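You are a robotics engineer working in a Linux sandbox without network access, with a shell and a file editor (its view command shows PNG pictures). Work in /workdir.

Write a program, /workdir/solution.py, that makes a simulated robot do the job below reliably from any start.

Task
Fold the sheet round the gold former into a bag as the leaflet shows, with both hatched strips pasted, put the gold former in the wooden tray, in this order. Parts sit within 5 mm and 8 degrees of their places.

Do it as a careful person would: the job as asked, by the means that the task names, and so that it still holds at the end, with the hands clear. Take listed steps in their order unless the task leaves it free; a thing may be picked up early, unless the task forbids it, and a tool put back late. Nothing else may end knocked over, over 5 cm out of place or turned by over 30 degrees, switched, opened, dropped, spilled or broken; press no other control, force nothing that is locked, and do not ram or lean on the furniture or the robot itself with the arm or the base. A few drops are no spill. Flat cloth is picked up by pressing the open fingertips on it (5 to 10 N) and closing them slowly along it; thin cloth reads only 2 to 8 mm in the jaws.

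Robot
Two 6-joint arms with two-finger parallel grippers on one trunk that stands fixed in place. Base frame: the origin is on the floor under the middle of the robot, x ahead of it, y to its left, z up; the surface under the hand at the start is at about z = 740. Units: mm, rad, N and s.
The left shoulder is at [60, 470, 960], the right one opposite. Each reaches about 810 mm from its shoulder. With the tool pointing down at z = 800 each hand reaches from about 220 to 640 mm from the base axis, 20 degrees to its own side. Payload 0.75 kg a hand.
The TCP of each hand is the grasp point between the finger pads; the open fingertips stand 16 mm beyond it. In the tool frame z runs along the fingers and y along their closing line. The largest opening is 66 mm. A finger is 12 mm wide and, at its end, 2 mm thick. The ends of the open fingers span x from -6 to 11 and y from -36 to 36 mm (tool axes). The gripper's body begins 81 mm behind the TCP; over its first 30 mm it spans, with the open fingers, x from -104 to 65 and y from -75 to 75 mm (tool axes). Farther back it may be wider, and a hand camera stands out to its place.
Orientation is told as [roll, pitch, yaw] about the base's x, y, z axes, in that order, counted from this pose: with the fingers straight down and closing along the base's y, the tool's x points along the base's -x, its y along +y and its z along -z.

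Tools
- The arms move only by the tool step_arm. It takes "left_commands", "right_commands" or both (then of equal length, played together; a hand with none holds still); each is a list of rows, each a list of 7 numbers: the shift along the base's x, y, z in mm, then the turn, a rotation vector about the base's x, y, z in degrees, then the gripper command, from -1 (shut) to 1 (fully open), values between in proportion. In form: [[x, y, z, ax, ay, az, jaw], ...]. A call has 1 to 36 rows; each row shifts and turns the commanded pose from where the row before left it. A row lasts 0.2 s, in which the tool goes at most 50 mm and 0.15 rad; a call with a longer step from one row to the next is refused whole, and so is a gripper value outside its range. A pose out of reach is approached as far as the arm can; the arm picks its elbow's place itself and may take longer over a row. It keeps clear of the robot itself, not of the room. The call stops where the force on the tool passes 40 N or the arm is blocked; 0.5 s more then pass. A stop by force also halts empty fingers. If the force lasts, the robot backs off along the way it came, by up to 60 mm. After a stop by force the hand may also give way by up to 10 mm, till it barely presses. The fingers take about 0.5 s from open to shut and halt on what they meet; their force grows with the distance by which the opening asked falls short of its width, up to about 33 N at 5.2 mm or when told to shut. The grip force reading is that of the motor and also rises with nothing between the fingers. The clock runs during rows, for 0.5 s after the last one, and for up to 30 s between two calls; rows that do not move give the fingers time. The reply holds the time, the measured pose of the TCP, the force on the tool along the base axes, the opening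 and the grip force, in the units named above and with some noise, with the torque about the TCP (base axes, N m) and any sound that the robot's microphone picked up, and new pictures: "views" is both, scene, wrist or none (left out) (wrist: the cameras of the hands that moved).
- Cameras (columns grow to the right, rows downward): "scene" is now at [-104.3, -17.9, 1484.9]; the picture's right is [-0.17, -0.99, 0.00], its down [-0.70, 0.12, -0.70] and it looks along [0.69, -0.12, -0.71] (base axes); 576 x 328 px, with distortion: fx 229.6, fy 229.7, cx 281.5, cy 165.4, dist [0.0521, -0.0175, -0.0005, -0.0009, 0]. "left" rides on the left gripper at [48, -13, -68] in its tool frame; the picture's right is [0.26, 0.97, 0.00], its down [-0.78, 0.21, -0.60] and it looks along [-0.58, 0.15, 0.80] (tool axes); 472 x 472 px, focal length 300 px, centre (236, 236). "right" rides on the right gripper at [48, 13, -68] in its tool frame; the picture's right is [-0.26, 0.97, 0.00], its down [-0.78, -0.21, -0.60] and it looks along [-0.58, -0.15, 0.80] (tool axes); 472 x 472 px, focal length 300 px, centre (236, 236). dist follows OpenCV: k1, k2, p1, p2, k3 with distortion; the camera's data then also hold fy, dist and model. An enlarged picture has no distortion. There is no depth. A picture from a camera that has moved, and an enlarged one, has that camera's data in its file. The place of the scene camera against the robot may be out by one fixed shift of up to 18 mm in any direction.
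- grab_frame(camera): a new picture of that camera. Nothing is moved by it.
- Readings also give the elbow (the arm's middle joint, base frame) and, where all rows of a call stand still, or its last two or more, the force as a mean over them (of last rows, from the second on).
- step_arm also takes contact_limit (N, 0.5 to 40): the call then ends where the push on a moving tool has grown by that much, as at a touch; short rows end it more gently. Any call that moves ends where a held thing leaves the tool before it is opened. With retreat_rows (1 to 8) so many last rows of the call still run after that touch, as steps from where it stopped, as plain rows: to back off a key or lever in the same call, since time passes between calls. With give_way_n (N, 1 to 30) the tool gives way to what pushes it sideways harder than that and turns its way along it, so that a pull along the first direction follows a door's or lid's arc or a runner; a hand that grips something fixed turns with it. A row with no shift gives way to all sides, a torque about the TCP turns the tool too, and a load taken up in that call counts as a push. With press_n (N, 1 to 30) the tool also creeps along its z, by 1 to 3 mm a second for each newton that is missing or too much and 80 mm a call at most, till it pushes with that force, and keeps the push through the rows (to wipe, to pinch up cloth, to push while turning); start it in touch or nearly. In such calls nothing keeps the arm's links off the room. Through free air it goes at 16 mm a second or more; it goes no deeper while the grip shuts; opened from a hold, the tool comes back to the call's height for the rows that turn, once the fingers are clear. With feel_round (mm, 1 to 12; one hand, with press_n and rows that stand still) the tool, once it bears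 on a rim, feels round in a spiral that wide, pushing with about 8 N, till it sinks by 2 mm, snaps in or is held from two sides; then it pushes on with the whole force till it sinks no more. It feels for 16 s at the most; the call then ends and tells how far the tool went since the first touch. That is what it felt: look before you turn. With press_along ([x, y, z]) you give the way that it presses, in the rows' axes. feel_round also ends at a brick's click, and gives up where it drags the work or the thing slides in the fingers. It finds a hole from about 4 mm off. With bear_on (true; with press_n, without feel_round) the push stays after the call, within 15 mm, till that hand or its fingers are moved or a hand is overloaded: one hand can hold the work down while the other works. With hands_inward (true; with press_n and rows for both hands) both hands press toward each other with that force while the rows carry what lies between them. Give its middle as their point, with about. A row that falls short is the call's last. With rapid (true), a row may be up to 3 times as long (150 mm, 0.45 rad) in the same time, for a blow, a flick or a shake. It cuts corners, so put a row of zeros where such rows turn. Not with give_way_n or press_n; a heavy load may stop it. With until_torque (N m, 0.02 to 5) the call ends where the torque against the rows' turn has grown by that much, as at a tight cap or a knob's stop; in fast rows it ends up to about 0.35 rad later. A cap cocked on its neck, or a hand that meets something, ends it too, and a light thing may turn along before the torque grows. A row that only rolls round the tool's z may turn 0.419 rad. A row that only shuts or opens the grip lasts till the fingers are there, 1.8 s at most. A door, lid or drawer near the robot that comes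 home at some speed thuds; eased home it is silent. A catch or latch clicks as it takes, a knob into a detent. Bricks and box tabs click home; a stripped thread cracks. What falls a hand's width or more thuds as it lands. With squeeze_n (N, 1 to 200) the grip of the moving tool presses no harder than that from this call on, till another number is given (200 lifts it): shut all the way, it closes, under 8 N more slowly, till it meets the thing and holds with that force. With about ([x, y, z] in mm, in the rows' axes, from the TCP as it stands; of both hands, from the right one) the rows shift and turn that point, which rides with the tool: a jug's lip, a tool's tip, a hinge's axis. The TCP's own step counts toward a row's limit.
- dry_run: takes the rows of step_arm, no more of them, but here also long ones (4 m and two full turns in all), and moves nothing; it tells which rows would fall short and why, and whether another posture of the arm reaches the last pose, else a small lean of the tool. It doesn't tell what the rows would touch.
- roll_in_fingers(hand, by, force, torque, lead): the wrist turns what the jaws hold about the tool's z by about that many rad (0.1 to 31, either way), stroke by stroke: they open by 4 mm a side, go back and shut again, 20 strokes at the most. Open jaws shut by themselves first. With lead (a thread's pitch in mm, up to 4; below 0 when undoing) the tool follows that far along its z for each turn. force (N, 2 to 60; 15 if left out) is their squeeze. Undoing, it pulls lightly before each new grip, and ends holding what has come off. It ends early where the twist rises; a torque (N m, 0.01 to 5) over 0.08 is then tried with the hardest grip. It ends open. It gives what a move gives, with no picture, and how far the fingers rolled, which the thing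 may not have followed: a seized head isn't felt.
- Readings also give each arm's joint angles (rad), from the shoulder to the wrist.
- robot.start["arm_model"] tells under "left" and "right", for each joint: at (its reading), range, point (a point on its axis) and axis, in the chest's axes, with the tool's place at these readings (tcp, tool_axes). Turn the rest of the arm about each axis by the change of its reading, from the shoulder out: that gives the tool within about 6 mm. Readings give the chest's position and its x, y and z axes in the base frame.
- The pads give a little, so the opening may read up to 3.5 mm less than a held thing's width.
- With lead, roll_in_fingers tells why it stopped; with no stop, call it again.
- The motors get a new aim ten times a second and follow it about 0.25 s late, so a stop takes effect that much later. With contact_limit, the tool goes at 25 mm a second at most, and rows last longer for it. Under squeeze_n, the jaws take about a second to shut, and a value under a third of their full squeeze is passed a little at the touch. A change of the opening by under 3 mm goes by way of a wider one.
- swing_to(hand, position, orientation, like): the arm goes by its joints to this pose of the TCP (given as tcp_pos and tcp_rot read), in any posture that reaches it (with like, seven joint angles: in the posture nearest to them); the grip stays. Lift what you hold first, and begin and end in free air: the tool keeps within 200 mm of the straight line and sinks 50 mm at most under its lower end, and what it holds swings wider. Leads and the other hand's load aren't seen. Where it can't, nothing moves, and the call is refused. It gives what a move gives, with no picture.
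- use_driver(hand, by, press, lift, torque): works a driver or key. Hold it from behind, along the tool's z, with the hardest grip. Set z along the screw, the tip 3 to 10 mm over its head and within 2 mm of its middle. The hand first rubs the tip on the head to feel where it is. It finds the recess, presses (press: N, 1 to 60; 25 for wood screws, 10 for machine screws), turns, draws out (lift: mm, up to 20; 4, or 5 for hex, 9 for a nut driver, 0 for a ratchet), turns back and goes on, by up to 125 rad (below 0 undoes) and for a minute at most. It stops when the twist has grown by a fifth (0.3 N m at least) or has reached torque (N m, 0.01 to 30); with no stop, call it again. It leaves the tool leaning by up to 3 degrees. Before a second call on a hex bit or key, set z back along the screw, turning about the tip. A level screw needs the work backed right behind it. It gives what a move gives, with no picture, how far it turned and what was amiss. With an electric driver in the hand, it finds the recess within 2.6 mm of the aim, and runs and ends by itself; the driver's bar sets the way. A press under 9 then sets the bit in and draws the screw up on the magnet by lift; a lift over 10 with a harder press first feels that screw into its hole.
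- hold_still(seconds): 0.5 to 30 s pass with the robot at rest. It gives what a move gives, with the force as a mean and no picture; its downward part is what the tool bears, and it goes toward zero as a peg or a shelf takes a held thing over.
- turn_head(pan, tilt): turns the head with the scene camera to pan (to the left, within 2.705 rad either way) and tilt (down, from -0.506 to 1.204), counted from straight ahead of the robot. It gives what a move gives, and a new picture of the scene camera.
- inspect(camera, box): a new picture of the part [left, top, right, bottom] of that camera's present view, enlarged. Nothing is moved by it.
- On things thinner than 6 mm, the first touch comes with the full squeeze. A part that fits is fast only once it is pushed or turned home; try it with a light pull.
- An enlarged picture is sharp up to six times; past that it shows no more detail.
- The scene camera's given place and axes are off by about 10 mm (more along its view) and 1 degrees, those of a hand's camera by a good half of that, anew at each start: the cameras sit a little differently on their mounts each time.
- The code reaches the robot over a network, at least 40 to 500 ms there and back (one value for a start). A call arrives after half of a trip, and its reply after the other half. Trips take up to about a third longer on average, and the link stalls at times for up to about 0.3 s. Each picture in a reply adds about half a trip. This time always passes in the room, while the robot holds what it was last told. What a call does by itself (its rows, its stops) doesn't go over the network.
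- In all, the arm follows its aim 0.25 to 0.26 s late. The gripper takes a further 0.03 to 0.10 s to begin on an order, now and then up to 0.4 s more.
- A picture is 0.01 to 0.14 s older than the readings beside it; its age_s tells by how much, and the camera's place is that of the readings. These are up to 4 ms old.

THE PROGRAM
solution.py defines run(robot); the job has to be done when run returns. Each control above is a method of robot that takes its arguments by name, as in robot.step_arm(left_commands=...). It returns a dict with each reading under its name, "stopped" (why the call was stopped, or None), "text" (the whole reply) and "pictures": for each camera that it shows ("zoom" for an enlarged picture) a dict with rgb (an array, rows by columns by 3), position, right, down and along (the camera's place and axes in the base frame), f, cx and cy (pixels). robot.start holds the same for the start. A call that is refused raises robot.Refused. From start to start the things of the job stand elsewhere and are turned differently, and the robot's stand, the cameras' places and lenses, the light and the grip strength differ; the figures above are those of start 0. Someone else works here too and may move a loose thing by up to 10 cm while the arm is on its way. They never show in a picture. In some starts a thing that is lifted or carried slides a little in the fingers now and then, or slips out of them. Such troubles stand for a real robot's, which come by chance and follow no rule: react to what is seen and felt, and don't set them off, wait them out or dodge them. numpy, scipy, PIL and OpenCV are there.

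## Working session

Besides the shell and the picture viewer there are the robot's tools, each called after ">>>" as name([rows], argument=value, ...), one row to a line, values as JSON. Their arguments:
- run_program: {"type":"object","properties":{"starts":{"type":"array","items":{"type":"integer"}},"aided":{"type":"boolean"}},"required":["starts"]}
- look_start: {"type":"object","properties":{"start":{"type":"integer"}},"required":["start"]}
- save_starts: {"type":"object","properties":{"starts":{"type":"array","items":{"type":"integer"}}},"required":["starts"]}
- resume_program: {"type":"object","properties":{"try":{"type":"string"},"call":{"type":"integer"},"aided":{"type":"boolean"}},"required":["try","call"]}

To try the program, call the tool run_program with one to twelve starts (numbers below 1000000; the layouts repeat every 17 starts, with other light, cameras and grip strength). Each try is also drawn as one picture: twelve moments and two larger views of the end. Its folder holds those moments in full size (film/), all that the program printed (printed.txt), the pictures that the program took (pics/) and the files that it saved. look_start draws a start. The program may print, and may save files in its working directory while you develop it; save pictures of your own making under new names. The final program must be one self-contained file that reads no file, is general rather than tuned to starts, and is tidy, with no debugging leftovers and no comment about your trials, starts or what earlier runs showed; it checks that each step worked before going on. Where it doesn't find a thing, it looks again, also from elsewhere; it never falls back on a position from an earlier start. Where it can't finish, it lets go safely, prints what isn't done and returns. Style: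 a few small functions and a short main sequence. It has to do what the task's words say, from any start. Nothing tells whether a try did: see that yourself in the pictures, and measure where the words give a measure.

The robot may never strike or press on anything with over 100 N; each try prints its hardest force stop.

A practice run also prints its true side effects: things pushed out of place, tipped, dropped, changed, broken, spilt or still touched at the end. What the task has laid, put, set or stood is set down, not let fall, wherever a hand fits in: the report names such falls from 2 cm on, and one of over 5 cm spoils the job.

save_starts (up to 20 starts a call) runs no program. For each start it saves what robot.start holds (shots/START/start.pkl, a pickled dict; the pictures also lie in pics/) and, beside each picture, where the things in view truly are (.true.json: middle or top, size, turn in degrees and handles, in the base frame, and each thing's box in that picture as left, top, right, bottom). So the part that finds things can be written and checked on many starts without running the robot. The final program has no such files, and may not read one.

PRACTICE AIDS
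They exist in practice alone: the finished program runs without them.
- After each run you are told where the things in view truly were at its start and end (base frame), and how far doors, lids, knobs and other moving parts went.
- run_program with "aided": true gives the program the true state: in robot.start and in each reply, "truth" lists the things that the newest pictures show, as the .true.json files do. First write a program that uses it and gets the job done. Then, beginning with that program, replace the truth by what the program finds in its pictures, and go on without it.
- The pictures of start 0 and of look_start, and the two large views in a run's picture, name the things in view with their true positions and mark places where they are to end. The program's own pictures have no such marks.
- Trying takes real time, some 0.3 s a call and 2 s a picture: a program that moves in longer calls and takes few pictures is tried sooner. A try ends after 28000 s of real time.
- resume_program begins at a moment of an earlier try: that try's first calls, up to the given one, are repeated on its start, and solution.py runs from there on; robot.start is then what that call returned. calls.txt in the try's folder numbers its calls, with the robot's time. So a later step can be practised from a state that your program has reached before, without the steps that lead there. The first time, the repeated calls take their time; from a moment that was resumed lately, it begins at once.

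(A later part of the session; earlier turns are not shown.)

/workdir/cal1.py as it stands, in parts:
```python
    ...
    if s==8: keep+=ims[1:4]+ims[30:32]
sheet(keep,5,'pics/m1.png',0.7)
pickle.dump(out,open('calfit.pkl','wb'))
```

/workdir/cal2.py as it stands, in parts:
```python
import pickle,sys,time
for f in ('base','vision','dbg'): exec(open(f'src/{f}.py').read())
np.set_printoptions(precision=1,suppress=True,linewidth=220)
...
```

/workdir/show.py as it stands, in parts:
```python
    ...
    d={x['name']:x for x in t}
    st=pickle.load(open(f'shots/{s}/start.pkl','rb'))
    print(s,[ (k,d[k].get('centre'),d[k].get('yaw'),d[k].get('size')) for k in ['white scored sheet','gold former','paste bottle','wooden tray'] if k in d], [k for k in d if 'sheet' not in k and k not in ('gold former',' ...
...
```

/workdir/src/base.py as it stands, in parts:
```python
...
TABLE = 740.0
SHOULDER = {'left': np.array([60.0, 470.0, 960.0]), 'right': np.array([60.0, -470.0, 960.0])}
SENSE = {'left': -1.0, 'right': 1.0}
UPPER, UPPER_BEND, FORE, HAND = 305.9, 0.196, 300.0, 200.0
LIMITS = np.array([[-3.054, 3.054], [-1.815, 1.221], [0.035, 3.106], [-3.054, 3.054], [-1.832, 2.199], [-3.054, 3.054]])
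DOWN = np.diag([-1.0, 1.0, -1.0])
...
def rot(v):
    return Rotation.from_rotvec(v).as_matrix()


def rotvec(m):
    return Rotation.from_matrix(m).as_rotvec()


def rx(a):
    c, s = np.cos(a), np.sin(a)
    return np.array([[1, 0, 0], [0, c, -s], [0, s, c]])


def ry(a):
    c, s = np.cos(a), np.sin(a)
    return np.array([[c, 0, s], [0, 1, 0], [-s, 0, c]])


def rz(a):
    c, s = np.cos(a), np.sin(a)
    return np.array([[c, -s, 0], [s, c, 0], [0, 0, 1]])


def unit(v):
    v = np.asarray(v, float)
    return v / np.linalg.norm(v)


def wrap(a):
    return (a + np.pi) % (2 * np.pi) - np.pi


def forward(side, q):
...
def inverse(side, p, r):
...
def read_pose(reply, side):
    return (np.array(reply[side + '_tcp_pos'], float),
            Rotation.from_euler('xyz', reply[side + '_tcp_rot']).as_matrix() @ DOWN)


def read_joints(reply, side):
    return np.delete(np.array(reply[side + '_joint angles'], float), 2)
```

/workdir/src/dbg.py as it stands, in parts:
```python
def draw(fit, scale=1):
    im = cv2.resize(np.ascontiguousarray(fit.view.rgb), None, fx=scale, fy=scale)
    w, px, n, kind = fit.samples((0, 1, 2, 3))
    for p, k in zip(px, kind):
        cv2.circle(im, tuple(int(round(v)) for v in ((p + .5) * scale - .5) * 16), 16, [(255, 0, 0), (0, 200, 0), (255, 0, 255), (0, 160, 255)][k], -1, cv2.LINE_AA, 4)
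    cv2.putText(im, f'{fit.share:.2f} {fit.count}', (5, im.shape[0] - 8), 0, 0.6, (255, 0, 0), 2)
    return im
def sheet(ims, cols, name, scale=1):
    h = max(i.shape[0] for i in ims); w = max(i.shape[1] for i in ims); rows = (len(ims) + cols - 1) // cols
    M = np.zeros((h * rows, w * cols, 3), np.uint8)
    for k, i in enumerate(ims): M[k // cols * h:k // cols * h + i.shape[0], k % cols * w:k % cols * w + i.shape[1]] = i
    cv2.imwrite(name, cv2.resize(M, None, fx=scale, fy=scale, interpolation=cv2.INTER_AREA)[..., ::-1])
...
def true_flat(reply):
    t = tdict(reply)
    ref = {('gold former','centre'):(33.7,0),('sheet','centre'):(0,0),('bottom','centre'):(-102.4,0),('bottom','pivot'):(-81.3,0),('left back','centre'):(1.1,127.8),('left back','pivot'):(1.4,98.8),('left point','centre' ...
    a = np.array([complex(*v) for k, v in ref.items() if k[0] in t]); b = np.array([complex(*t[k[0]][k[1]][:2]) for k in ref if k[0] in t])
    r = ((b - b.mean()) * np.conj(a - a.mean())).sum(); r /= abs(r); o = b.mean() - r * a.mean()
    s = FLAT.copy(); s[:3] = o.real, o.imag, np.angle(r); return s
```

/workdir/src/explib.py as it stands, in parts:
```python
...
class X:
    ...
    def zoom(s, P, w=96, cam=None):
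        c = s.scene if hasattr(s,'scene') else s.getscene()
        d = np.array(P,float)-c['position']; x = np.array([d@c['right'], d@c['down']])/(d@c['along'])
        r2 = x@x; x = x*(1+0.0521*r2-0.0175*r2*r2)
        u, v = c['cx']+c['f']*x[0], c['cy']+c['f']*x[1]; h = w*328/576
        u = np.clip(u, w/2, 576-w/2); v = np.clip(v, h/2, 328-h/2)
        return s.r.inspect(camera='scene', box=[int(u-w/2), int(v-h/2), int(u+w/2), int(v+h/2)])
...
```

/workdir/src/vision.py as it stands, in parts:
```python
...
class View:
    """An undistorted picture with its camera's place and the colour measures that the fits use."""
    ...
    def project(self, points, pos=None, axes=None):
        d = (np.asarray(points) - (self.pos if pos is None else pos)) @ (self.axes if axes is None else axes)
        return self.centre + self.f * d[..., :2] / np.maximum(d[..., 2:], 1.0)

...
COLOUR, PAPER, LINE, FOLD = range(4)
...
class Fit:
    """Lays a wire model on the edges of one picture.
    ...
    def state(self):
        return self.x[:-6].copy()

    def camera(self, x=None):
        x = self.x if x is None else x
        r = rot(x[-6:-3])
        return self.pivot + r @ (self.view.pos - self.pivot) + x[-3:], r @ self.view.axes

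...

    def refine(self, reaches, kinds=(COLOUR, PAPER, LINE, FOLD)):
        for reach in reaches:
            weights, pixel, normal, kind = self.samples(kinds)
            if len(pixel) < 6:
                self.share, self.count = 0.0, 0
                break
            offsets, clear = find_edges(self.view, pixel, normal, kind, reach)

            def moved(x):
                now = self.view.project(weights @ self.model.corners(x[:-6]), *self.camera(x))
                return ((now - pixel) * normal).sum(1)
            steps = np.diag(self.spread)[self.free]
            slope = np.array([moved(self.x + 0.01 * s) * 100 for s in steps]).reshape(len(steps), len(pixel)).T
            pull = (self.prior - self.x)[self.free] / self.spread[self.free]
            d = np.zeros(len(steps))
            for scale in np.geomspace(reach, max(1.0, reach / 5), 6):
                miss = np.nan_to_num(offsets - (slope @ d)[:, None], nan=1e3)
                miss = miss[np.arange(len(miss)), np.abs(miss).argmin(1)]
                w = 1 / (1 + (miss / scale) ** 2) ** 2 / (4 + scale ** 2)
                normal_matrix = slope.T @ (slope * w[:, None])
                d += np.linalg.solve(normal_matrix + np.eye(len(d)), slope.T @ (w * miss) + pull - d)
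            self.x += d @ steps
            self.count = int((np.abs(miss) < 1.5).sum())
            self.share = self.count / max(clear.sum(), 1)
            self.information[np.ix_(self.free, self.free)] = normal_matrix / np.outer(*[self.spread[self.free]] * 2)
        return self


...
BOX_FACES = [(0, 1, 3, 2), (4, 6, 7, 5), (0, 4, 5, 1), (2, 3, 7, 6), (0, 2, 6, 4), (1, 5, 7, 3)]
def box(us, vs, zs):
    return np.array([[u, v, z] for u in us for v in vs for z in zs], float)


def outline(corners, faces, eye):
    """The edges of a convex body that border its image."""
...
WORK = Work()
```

```bash
cd /workdir
cat > src/arm.py <<'E'


# ---------------------------------------------------------------- the arms

TIP = np.array([0.0, 0.0, 16.0])
SAG = np.array([0, 3.4, 2.0, 11, 4, 0]) * 1e-3
FRICTION = np.array([3.0, 10.0, 7.5, 3.0, 4.2, 4.2]) * 1e-3
LOAD_FRICTION = np.array([0, 1.45, 0, 0, 0, 0]) * 1e-3


class Trouble(Exception):
    """A step that could not be done."""


def joint_axes(side, q):
    s, shoulder = SENSE[side], SHOULDER[side]
    r = rz(s * q[0])
    across = r[:, 1]
    elbow = shoulder + r @ ry(q[1] + UPPER_BEND) @ [0, 0, UPPER]
    r = r @ ry(q[1] + q[2] - np.pi / 2) @ rx(s * q[3])
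    wrist, along = elbow + r[:, 0] * FORE, r @ ry(q[4])[:, 0]
    return (np.array([shoulder, shoulder, elbow, wrist, wrist, wrist + HAND * along]),
            np.array([s * Z, across, across, s * r[:, 0], r[:, 1], s * along]))


def gravity(side, q):
    """The torque (N m) that the arm's own weight puts on each joint."""
    at, axes = joint_axes(side, q)
    torque = np.zeros(6)
    for joint, mass, share in ((1, 0.79, 0.7), (2, 0.73, 0.63), (4, 0.72, 0.48)):
        middle = at[joint] + share * (at[joint + 1] - at[joint])
        lever = middle - at[:joint + 1]
        torque[:joint + 1] += mass * 9.81e-3 * (lever[:, 0] * axes[:joint + 1, 1] - lever[:, 1] * axes[:joint + 1, 0])
    return torque


class Arm:
    """One arm: maps true tool poses to joint readings, and leads the command by the joints' sag and friction."""

    def __init__(self, side, reply):
        self.side = side
        self.errors = np.zeros(13)  # joint zero errors, flex under load, turn and shift of the camera on its mount
        self.sent = read_pose(reply, side)
        self.read(reply)
        self.aim = self.q
        self.jaw = self.width
        # Learned as it moves: shift and turn between the rows' sum and the motors' aim, joint bias, extra friction.
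        self.lag = np.r_[0, 0, 8.0, -0.016 * SENSE[side], -0.013, 0, np.zeros(12)]
        self.doubt = np.diag(np.r_[[3.0] * 3, [0.005] * 3, [0.002] * 6, 0.25 * FRICTION] ** 2)

    def read(self, reply):
        joints = read_joints(reply, self.side)
        q = inverse(self.side, *read_pose(reply, self.side))
        self.q = q if q is not None and np.abs(q - joints).max() < 0.05 else joints
        self.width = reply[self.side + '_width']
        self.force = np.array(reply[self.side + '_wrist_force'], float)

    def slip(self, q, errors):
        return errors[:6] + errors[6] * gravity(self.side, q)

    def pose(self, q=None, point=TIP, errors=None):
        q = self.q if q is None else q
        p, r = forward(self.side, q + self.slip(q, self.errors if errors is None else errors))
        return p + r @ point, r

    def solve(self, p, r, point=TIP, margin=0.04):
        """Joint readings that truly put this point of the tool at p, or None."""
        q = inverse(self.side, p - r @ point, r)
        if q is None:
            return None
        q = wrap(q - self.slip(q, self.errors))
        within = (q > LIMITS[:, 0] + margin).all() and (q < LIMITS[:, 1] - margin).all()
        return q if within and q[4] > 0.08 + margin and q[2] > 0.34 + margin else None

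    def line(self, *poses, point=TIP, step=8.0, turn=0.09):
        """Joint path through (place, orientation) pairs on straight lines."""
        path, (p0, r0) = [], self.pose(self.aim, point)
        for p1, r1 in poses:
            spin = rotvec(r1 @ r0.T)
            n = int(np.ceil(max(np.linalg.norm(p1 - p0) / step, np.linalg.norm(spin) / turn, 1)))
            path += [self.solve(p0 + (p1 - p0) * k / n, rot(spin * k / n) @ r0, point) for k in range(1, n + 1)]
            p0, r0 = p1, r1
        if any(q is None for q in path) or np.abs(np.diff([self.aim] + path, axis=0)).max() > 1.0:
            raise Trouble(f'the {self.side} arm does not reach {np.round(p0)}')
        return path

    def swing(self, *goals):
        """Joint path through postures, straight in the joints."""
        path, q0 = [], self.aim
        for q1 in goals:
            n = int(np.ceil(max(np.linalg.norm((q1 - q0) * [20, 20, 14, 9, 9, 8]), 1)))
            path += [q0 + (q1 - q0) * k / n for k in range(1, n + 1)]
            q0 = q1
        return path

    def rows(self, path, ease):
        """Rows that lead each joint by its friction. With ease the lead is dropped at the end, so nothing creeps on."""
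        rows, held, sense = [], self.aim.copy(), np.zeros(6)
        for q in path + path[-1:] * 2:
            going = np.abs(q - held) > 0.1 * FRICTION
            sense[going], held[going] = np.sign(q - held)[going], q[going]
            rows += self.rows_to(q, sense)
        self.aim, self.sense = path[-1], sense
        return rows + (self.rows_to(self.aim, 0) if ease else [])

    def rows_to(self, q, sense):
        load = gravity(self.side, q)
        lead = sense * (FRICTION + LOAD_FRICTION * np.abs(load) + self.lag[12:]) - SAG * load - self.lag[6:12]
        p, r = forward(self.side, q + lead)
        p, r = p - self.lag[:3], r @ rot(-self.lag[3:6])
        shift, spin = p - self.sent[0], rotvec(r @ self.sent[1].T)
        n = int(max(np.linalg.norm(shift) / 49, np.linalg.norm(spin) / 0.147)) + 1
        self.sent = p, r
        return [[*(shift / n).tolist(), *np.degrees(spin / n).tolist(), float(np.clip(self.jaw / 33 - 1, -1, 1))]] * n

    def learn(self, travel):
        """Kalman update of the lag model from where a free move came to rest."""
        at, axes = joint_axes(self.side, self.q)
        jacobian = np.vstack([np.cross(axes, at[5] - at).T, self.sent[1].T @ axes.T])
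        moved = self.sense != 0
        h = np.hstack([np.linalg.pinv(jacobian), np.eye(6), -np.diag(self.sense)])[moved]
        fresh = 0.35 + min(1.0, 2 * travel)
        self.doubt += np.diag((fresh * np.r_[np.zeros(6), [0.0015] * 6, 0.05 * FRICTION]) ** 2)
        gain = self.doubt @ h.T @ np.linalg.inv(h @ self.doubt @ h.T + 0.0007 ** 2 * np.eye(len(h)))
        self.lag += gain @ (self.q - self.aim)[moved]
        self.doubt -= gain @ h @ self.doubt

    def rebase(self, reply):
        """After a stop the command starts anew from where the tool is."""
        self.aim = self.q
        self.rows_to(self.q, 0)
        self.doubt[:6, :6] += np.diag([8.0] * 3 + [0.015] * 3) ** 2


class Rig:
    """Both arms and the calls that move them."""

    def __init__(self, robot):
        self.robot = robot
        self.left, self.right = Arm('left', robot.start), Arm('right', robot.start)

    def play(self, paths, free=True, ease=True, **options):
        """Runs joint paths, given by arm, together. free says that they end touching nothing."""
        before = {arm: arm.q for arm in paths}
        rows = {arm: arm.rows(path, ease) for arm, path in paths.items()}
        count = max(map(len, rows.values()))
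        for r in rows.values():
            r += [[0.0] * 6 + r[-1][6:]] * (count - len(r))
        for part in np.array_split(np.arange(count), (count + 35) // 36):
            commands = {arm.side + '_commands': [r[k] for k in part] for arm, r in rows.items()}
            reply = self.robot.step_arm(**commands, **options)
            self.left.read(reply)
            self.right.read(reply)
            if reply['stopped']:
                for arm in paths:
                    arm.rebase(reply)
                raise Trouble(reply['stopped'])
        if free:
            for arm in paths:
                arm.learn(np.abs(arm.q - before[arm]).max())
                arm.aim = arm.q
        return reply

    def move(self, arm, *poses, point=TIP, step=8.0, turn=0.09, within=None, **options):
        """Moves on straight lines; with within, corrects the end until the point is that near (mm)."""
        reply = self.play({arm: arm.line(*poses, point=point, step=step, turn=turn)}, **options)
        for _ in range(3 if within else 0):
            if np.linalg.norm(arm.pose(point=point)[0] - poses[-1][0]) > within:
                reply = self.play({arm: arm.line(poses[-1], point=point)}, **options)
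        return reply

    def grip(self, arm, opening, **options):
        arm.jaw = opening
        rows = [[0.0] * 6 + [float(np.clip(opening / 33 - 1, -1, 1))]] * 5
        arm.read(self.robot.step_arm(**{arm.side + '_commands': rows}, **options))
        return arm.width


def hand(heading, tilt, roll=0.0):
    """Tool orientation (degrees): the fingers lean from straight down toward heading, rolled about their own axis."""
    heading, tilt, roll = np.radians([heading, tilt, roll])
    return rz(heading) @ ry(-tilt) @ rz(roll) @ DOWN
E
cat > mk.sh <<'E'
#!/bin/bash
cd /workdir; cat src/base.py src/arm.py src/vision.py src/dbg.py "$@" > solution.py
E
cat > exp/e8.py <<'E'
import pickle
def run(robot):
    np.set_printoptions(formatter={'float':lambda v:'%4.1f'%v},linewidth=200)
    g=Rig(robot); L,Rr=g.left,g.right
    g.play({L:L.swing(L.solve(np.array([330,470,1080.]),DOWN))})
    for a,P,R in ((Rr,np.array([370,130,900.]),hand(60,45)),(L,np.array([370,200,950.]),hand(-90,45))):
        g.play({a:a.swing(a.solve(P,R))}); print(a.pose()[0]-P)
        rng=np.random.default_rng(0);E=[]
        for k in range(16):
            P2=P+unit(rng.normal(size=3))*[3,10,30,30][k%4]
            g.move(a,(P2,R),step=5); e1=a.pose()[0]-P2
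            g.move(a,(P2,R),step=5); E.append(np.r_[e1,np.linalg.norm(a.pose()[0]-P2)])
        print(np.array(E).T); print(a.lag*np.r_[[1]*3,[1e3]*15])
        if a is Rr: g.play({a:a.swing(a.solve(np.array([330,-470,1080.]),DOWN))})
    # portraits of the gripper
    c=robot.start['pictures']['scene']; out=[]
    P=np.array([330,100,1050.]); d=unit(P-c['position']); x=np.array([d@c['right'],d@c['down']])/(d@c['along']); u,v=c['cx']+c['f']*x[0],c['cy']+c['f']*x[1]
    z=unit(np.cross(d,Z)); R0=np.column_stack([d,np.cross(z,d),z])
    for roll,jaw in ((0,66),(90,66),(90,0),(0,0)):
        R=R0@rz(np.radians(roll)); L.jaw=jaw; g.play({L:L.swing(L.solve(P+z*80,R))})
        r=robot.inspect(camera='scene',box=[int(u-70),int(v-40),int(u+70),int(v+40)]); out.append((L.pose(point=np.zeros(3)),r['pictures']['zoom']))
        if roll==0: robot.inspect(camera='left',box=[100,100,400,400])
    pickle.dump(out,open('grip.pkl','wb'))
E
./mk.sh exp/e8.py
```

```text
(no output)
```

>>> run_program(starts=[8])

```text
start 8: the program ran to its end; ended at 171 s after 80 calls; force stops 0; side effects: none; picture: runs/012_start8/film.png
truly, at the start (base frame, mm): white scored sheet middle [408.0, 120.0, 740.0], turned 107.0 degrees; gold former middle [376.0, 110.0, 765.0], turned 107.0 degrees; tray top [405.0, -125.0, 745.0], turned -86.0 degrees; white scored sheet right back flap middle [369.0, 243.0, 760.0], turned to 6.4 degrees (shut 90.0, open 0.0); white scored sheet right side flap middle [384.0, 191.0, 746.0], turned to 11.4 degrees (shut 90.0, open 0.0); white scored sheet right point flap middle [462.0, 270.0, 759.0], turned to -0.0 degrees (shut 90.0, open 0.0); white scored sheet right tuck flap middle [474.0, 219.0, 746.0], turned to -0.0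 degrees (shut 90.0, open 0.0); paste bottle middle [380.0, 430.0, 821.0], turned -90.0 degrees; white scored sheet bottom flap middle [506.0, 150.0, 748.0], turned to 19.9 degrees (shut 90.0, open 0.0); white scored sheet left side flap middle [429.0, 48.0, 745.0], turned to 11.4 degrees (shut 90.0, open 0.0); wooden tray middle [405.0, -125.0, 750.0], turned -86.0 degrees; white scored sheet left tuck flap middle [518.0, 76.0, 745.0], turned to -0.0 degrees (shut 90.0, open 0.0); white scored sheet left back flap middle [446.0, -3.0, 760.0], turned to 6.4 degrees (shut 90.0, open 0.0); white scored sheet left point flap middle [537.0, 28.0, 759.0], turned to -0.0 degrees (shut 90.0, open 0.0); leaflet middle [687.0, 233.0, 873.0], turned -95.0 degrees
truly, at the end (base frame, mm): white scored sheet middle [408.0, 120.0, 740.0], turned 107.0 degrees; gold former middle [376.0, 110.0, 765.0], turned 107.0 degrees; tray top [405.0, -125.0, 745.0], turned -86.0 degrees; white scored sheet left back flap middle [446.0, -3.0, 760.0], turned to 6.4 degrees (shut 90.0, open 0.0); white scored sheet left side flap middle [429.0, 48.0, 745.0], turned to 11.4 degrees (shut 90.0, open 0.0); white scored sheet right side flap middle [384.0, 191.0, 746.0], turned to 11.4 degrees (shut 90.0, open 0.0); white scored sheet left point flap middle [537.0, 28.0, 759.0], turned to -0.0 degrees (shut 90.0, open 0.0); wooden tray middle [405.0, -125.0, 750.0], turned -86.0 degrees; white scored sheet left tuck flap middle [518.0, 76.0, 745.0], turned to -0.0 degrees (shut 90.0, open 0.0); white scored sheet right back flap middle [369.0, 243.0, 760.0], turned to 6.4 degrees (shut 90.0, open 0.0); white scored sheet bottom flap middle [506.0, 150.0, 748.0], turned to 19.9 degrees (shut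 90.0, open 0.0); white scored sheet right tuck flap middle [474.0, 219.0, 746.0], turned to -0.0 degrees (shut 90.0, open 0.0); white scored sheet right point flap middle [462.0, 270.0, 759.0], turned to -0.0 degrees (shut 90.0, open 0.0)
truly, parts that move: white scored sheet right back flap turns from 90 (shut) to 0 (open) degrees: 6.4 at the start, 6.4 to 6.4 on the way, 6.4 at the end; white scored sheet right side flap turns from 90 (shut) to 0 (open) degrees: 11.4 at the start, 11.4 to 11.4 on the way, 11.4 at the end; white scored sheet right point flap turns from 90 (shut) to 0 (open) degrees: -0 at the start, -0 to -0 on the way, -0 at the end; white scored sheet right tuck flap turns from 90 (shut) to 0 (open) degrees: -0 at the start, -0 to -0 on the way, -0 at the end; white scored sheet bottom flap turns from 90 (shut) to 0 (open) degrees: 19.9 at the start, 19.9 to 19.9 on the way, 19.9 at the end; white scored sheet left side flap turns from 90 (shut) to 0 (open) degrees: 11.4 at the start, 11.4 to 11.4 on the way, 11.4 at the end; white scored sheet left tuck flap turns from 90 (shut) to 0 (open) degrees: -0 at the start, -0 to -0 on the way, -0 at the end; white scored sheet left back flap turns from 90 (shut) to 0 (open) degrees: 6.4 at the start, 6.4 to 6.4 on the way, 6.4 at the end
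[-1.4 -1.3 -1.0]
[[ 2.7 -1.6  0.6  0.6 -0.2  0.6 -0.7  1.1 -0.6  1.0  0.4 -0.6  0.7 -0.8 -1.0  0.9]
 [ 0.7  1.8 -0.8 -0.7 -0.2 -0.4  0.7 -0.6  0.8 -0.1 -0.2  1.4 -0.9 -0.8 -0.3 -0.3]
 [ 2.0  0.5  0.6  0.2 -1.3  0.1 -0.3  1.4  1.2 -0.9  1.0  1.1 -2.3 -1.6 -0.5  2.5]
 [ 1.3  1.7  2.0  0.9  1.2  1.1  0.6  2.2  1.6  0.6  4.0  2.0  1.3  0.7  1.9  1.5]]
[-1.7  2.7  8.9 -24.5 -15.0 11.4 -4.3 -9.1 10.4 -12.3  1.0 -4.8 -0.4 -0.1 -5.9  1.1 -2.7 -1.4]
[-0.7  1.1 -0.2]
[[ 0.4 -0.4  0.6 -0.3  0.0  0.1  0.4  0.9 -0.1  0.3  0.4  1.0  0.9  0.1 -0.3  0.3]
 [-0.4 -0.0  0.3  0.8 -0.8 -0.2  0.2  0.1 -0.5 -0.7 -1.1  1.0 -0.4  0.2  0.2  0.3]
 [ 0.2 -1.0 -0.5 -0.4  0.7 -0.3 -0.2  0.4  0.5  0.6  1.3 -1.8  1.9  1.0 -1.3  0.4]
 [ 0.5  2.3  1.3  1.4  0.7  0.7  1.0  1.0  1.1  0.6  0.9  1.0  0.6  0.7  0.4  0.8]]
[ 1.7  0.2  7.6 13.8 -16.9 -3.1 -1.4 -1.9  3.1  4.0 -1.4 -3.4 -0.6 -0.5 -1.7  0.8 -2.2 -1.6]
```

```bash
cd /workdir; cat > t.py <<'E'
import pickle
for f in ('base','arm','vision','dbg'): exec(open(f'src/{f}.py').read())
D=pickle.load(open('runs/012_start8/grip.pkl','rb')); ims=[]
for k,((p,R),pic) in enumerate(D[:2]):
    v=View(pic); v.axes=rot(np.radians([-.2,.55,.6]))@v.axes; v.pos=v.pos+[-3,-5.5,-3]
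    a=1 if k in(0,3) else 0
    zs=np.arange(-210,40,1/3); ys=np.arange(-120,100,1/3)
    P=p+zs[None,:,None]*R[:,2]+ys[:,None,None]*R[:,a]
    im=cv2.remap((255*(v.rgb/255.)**0.6).astype(np.uint8),v.project(P).astype(np.float32),None,1)
    for z in range(-200,40,20): cv2.line(im,((z+210)*3,0),((z+210)*3,8),(255,0,0)); cv2.putText(im,str(z),((z+210)*3-12,20),0,.4,(255,0,0))
    for y in range(-100,100,20):
        cv2.putText(im,str(y),(0,(y+120)*3+4),0,.4,(255,0,0))
        for z in range(-200,40,20): cv2.circle(im,((z+210)*3,(y+120)*3),1,(255,255,0),-1)
    ims.append(im)
import glob
ims.append(cv2.imread(sorted(glob.glob('runs/012_start8/pics/*zoom.png'))[1])[...,::-1])
sheet(ims,3,'pics/m1.png',0.85)
E
python3 t.py
```

```text
(no output)
```

View /workdir/pics/m1.png

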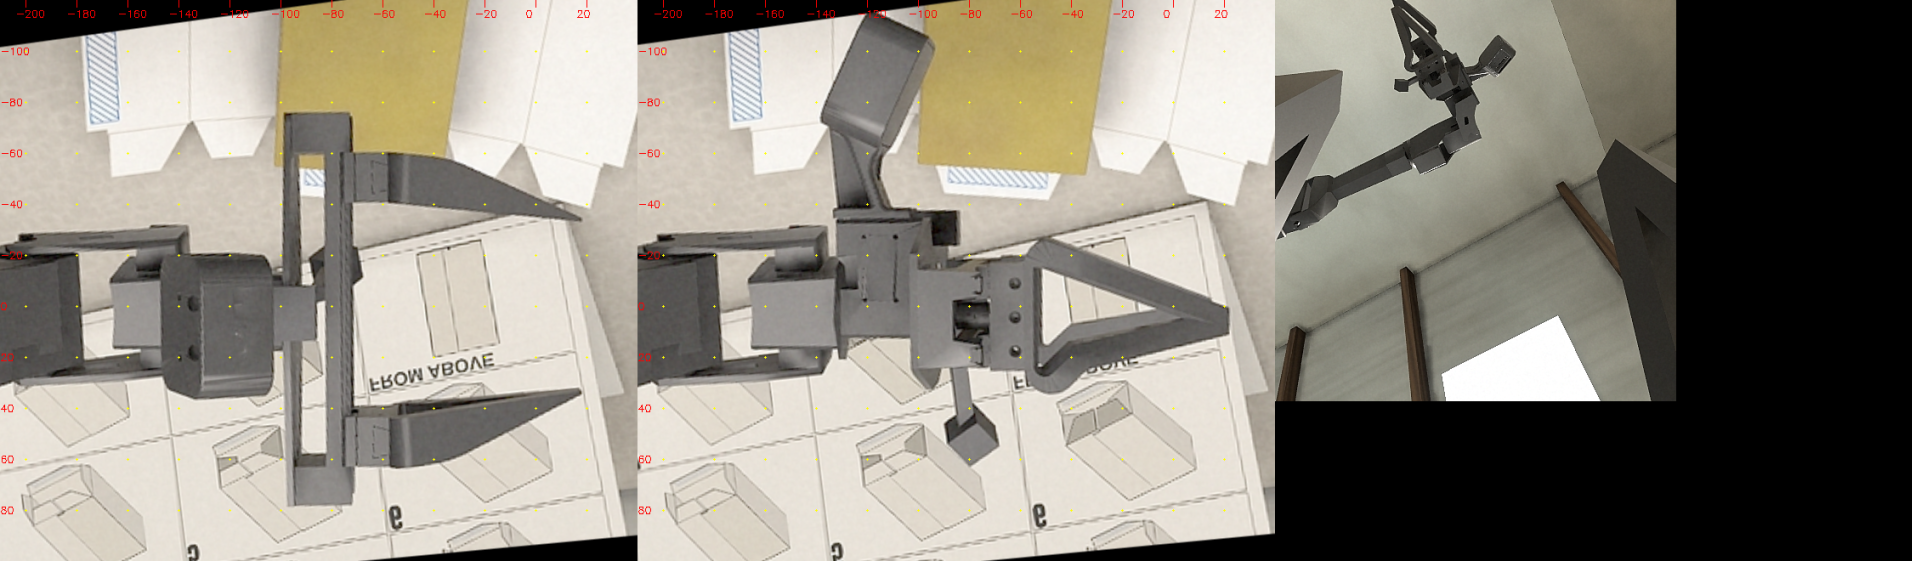

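```bash
cd /workdir
python3 - <<'E'
s=open('src/vision.py').read()
s=s.replace('''    def refine(self, reaches''','''    def centre_on(self, mask, bodies, reach):
        """Turns the camera so that the image of these convex bodies covers the mask best."""
        view, (pos, axes) = self.view, self.camera()
        shape = np.zeros(np.array(mask.shape) // 4 + 2 * (reach // 4), np.float32)
        for body in bodies:
            hull = cv2.convexHull(np.round(view.project(body, pos, axes) / 4 + reach // 4).astype(np.int32))
            cv2.fillConvexPoly(shape, hull, 1.0)
        votes = np.where(mask, 1, np.where(view.dark, 0, -1)).astype(np.float32)
        votes = cv2.resize(votes, (mask.shape[1] // 4, mask.shape[0] // 4), interpolation=cv2.INTER_AREA)
        score = cv2.matchTemplate(shape, votes, cv2.TM_CCORR)
        offsets = np.abs(np.arange(len(score)) - reach // 4)
        best = cv2.minMaxLoc(score - 0.2 * (offsets + offsets[:, None]))[3]
        shift = 4 * (np.array(best) - reach // 4)
        depth = (np.vstack(bodies).mean(0) - pos) @ axes[:, 2]
        self.x[-3:] += axes[:, :2] @ shift * depth / view.f
        return self

    def refine(self, reaches''').replace("Turns the camera so","Shifts the camera so")
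s+='''

class Fingers:
    """Wire model of the ends of the open fingers, in tool axes."""
    SHAPE = np.array([-2, 7, 33, 35, 16, -19, 24, 38, 55.])

    def corners(self, state):
        a, b, c, d, z, e, f, g, h = self.SHAPE if len(state) == 0 else state
        one = np.array([[x[k], y[k], (-30, z)[k]] for x in ((e, a), (f, b)) for y in ((g, c), (h, d)) for k in (0, 1)])
        return np.vstack([one, one[[2, 3, 0, 1, 6, 7, 4, 5]] * [1, -1, 1]])

    def faces(self, corners):
        return []

    def edges(self, corners, eye):
        return [(k + i, k + j, COLOUR, corners[k:k + 8].mean(0)) for k in (0, 8)
                for i, j in outline(corners[k:k + 8], BOX_FACES, eye) if i % 2 or j % 2]


FINGERS = Fingers()
'''
open('src/vision.py','w').write(s)
E
cat > t.py <<'E'
import pickle
for f in ('base','arm','vision','dbg'): exec(open(f'src/{f}.py').read())
np.set_printoptions(precision=1,suppress=True,linewidth=200)
M={(5,'left'):([.1,.6,0],[12.6,-5.9,-9]),(5,'right'):([.1,-.4,.2],[-6.4,-1.2,6.5]),(8,'left'):([.1,.35,-.1],[-1.3,-4,-1]),(8,'right'):([0,.1,-.2],[12.3,3.5,-7.7]),(9,'left'):([.1,-.3,.1],[-1.3,4,-3.5])}
V={}
for (s,h),(r,t) in M.items():
    start,sc,data,log=pickle.load(open(f'runs/010_start{s}/cal.pkl','rb'))
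    D=[d[2] for d in data if d[0]==h][:8]; pic=dict(D[0]['pictures'][h]); pic['rgb']=np.mean([d['pictures'][h]['rgb'] for d in D],0).astype(np.uint8)
    v=View(pic); p,R=read_pose(D[0],h); v.pos=R.T@(v.pos-p); v.axes=R.T@v.axes; print(v.pos,v.f,v.centre)
    v.pos=v.pos+t; v.axes=rot(np.radians(r))@v.axes
    v.tint=-np.exp(v.light)*.7; v.dark=v.dark&False; V[s,h]=v
sh=FINGERS.SHAPE.copy()
for it in range(4):
    H=np.eye(9)/9;b=H@FINGERS.SHAPE; ims=[]
    for k,v in V.items():
        f=Fit(v,FINGERS,sh,1.5,0.003,0.8).refine((14,8,4,3) if it==0 else (6,4,3)); ims.append(draw(f))
        I=f.information+np.diag(1/f.spread**2); Hs=np.linalg.inv(np.linalg.inv(I)[:9,:9]); H+=Hs-np.eye(9)/2.25; b+=Hs@f.state-sh/2.25
        if it==3: print(f.state,np.degrees(f.x[-6:-3]),f.x[-3:],f.share)
    sh=np.linalg.solve(H,b); print(sh)
sheet(ims,5,'pics/m1.png',0.75)
E
python3 t.py
```

```text
[ 47.8 -12.7 -67.8] 299.6 [235.5 235.5]
[ 46.8  11.9 -68.3] 299.6 [235.5 235.5]
[ 47.3 -13.  -68. ] 299.6 [235.5 235.5]
[ 47.9  11.6 -68.2] 299.6 [235.5 235.5]
[ 47.2 -12.3 -68.1] 299.6 [235.5 235.5]
[ -2.    7.6  33.5  36.3  16.2 -18.1  20.6  37.8  50.1]
[ -1.8   8.2  33.4  35.3  16.  -18.1  17.7  37.8  54.7]
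[ -1.9   8.2  33.4  35.3  16.1 -18.   17.6  37.7  55. ]
[ -1.4   8.6  33.5  35.5  16.2 -17.9  17.9  38.   55.6] [ 0.  -0.  -0.1] [-0.4  0.1 -0.1] 1.0
[ -2.1   8.   33.7  35.4  15.7 -18.3  17.4  38.1  55. ] [0.  0.  0.1] [ 0.2 -1.   0.1] 1.0
[ -1.9   8.1  33.   35.1  16.2 -18.1  17.4  37.4  54.9] [0. 0. 0.] [ 0.1 -0.3 -0. ] 1.0
[ -1.7   8.3  33.5  35.4  15.9 -17.8  17.6  37.9  55.2] [-0.1 -0.   0. ] [-0.1  0.3  0. ] 1.0
[ -2.3   7.8  33.3  34.8  16.1 -17.9  17.3  37.3  54.6] [-0.1  0.   0.2] [ 0.3 -1.1  0.1] 1.0
[ -1.9   8.2  33.4  35.2  16.1 -18.   17.6  37.7  55. ]
```

View /workdir/pics/m1.png

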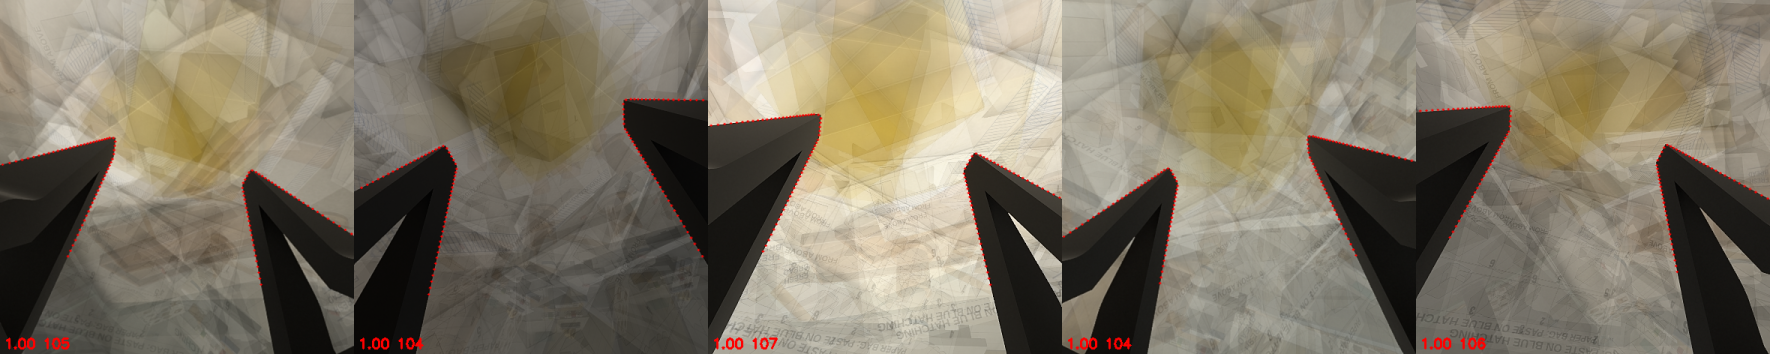

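```bash
cd /workdir; python3 - <<'E'
s=open('src/vision.py').read()
s=s[:s.index('class Fingers:')]
s+='''class Solids:
    """Wire model of a thing made of convex bodies. Its state is x, y and yaw; level is the height of its origin."""

    def __init__(self, bodies, level=TABLE):
        self.points = np.vstack([points for points, _ in bodies])
        self.level, self.bodies, first = level, [], 0
        for points, faces in bodies:
            self.bodies.append((slice(first, first + len(points)), [tuple(first + k for k in f) for f in faces]))
            first += len(points)

    def corners(self, state):
        return self.points @ rz(state[2]).T + [state[0], state[1], self.level]

    def faces(self, corners):
        return []

    def edges(self, corners, eye):
        return [(i, j, COLOUR, corners[part].mean(0)) for part, faces in self.bodies
                for i, j in outline(corners, faces, eye)]


def cylinder(radius, low, high, n=24):
    a = 2 * np.pi * np.arange(n) / n
    points = np.array([[radius * np.cos(t), radius * np.sin(t), z] for z in (low, high) for t in a])
    walls = [(k, (k + 1) % n, n + (k + 1) % n, n + k) for k in range(n)]
    return points, walls + [tuple(range(n - 1, -1, -1)), tuple(range(n, 2 * n))]


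FINGER = np.array([[x[k], y[k], (-30, 16.1)[k]] for x in ((-18, -1.9), (17.6, 8.2))
                   for y in ((37.7, 33.4), (55, 35.2)) for k in (0, 1)])
FINGERS = Solids([(FINGER, BOX_FACES), (FINGER[[2, 3, 0, 1, 6, 7, 4, 5]] * [1, -1, 1], BOX_FACES)], level=0)
TRAY = Solids([(box((-145, 145), (-75, 75), (0, 20)), BOX_FACES)])
HOLDER = Solids([cylinder(41, 0, 8), cylinder(31, 8, 75)])
'''
open('src/vision.py','w').write(s)
E
cat > t.py <<'E'
import pickle,json
for f in ('base','arm','vision','dbg'): exec(open(f'src/{f}.py').read())
np.set_printoptions(precision=1,suppress=True,linewidth=200)
def load(p):
    d=json.load(open(p+'.json')); d['rgb']=cv2.imread(p+'.png')[...,::-1].copy(); return View(d)
v=load('runs/002_start0/pics/002_zoom'); st=true_flat({'truth':json.load(open('shots/0/pics/000_scene.true.json'))['things']})
f=Fit(v,WORK,st,0,0.02,20); f.centre_on(v.gold,[WORK.corners(st)[:8]],80).refine((12,6),(COLOUR,)).refine((6,4,3)); print(f.share)
v=load('runs/003_start0/pics/004_zoom'); v.pos,v.axes=f.camera()
class H(Solids):
    def corners(s,x):
        s.points=np.vstack([cylinder(x[3],0,x[4])[0],cylinder(x[5],x[4],x[6])[0]]); return Solids.corners(s,x)
g=Fit(v,H([cylinder(41, 0, 8), cylinder(31, 8, 75)]),[430,430,0,41,8,31,75],[2,2,0,3,3,3,5]).refine((10,6,4,3)); print(g.state,g.share)
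ims=[draw(g)]
for s in range(17):
    p=pickle.load(open(f'shots/{s}/start.pkl','rb'))['pictures']['scene']; v=View(p)
    xs=np.arange(800,100,-4.);ys=np.arange(650,-450,-4.)
    P=np.stack(np.broadcast_arrays(xs[:,None],ys[None],742),-1); n=(v.project(P)-v.centre)/v.f; r2=(n**2).sum(-1,keepdims=True); n*=1+p['dist'][0]*r2+p['dist'][1]*r2**2
    im=cv2.remap(v.rgb,(n*v.f+v.centre).astype(np.float32),None,1)
    for x in (200,300,550): cv2.line(im,(0,(800-x)//4),(275,(800-x)//4),(255,0,0))
    cv2.putText(im,str(s),(2,15),0,.6,(255,0,0),2); ims.append(im)
ims[0]=cv2.resize(ims[0][20:290,20:444],(275,175))
sheet(ims,6,'pics/m1.png',1)
E
python3 t.py
```

```text
0.9593220338983051
[428.9 430.    0.   39.9   7.   29.   73.9] 0.47572815533980584
```

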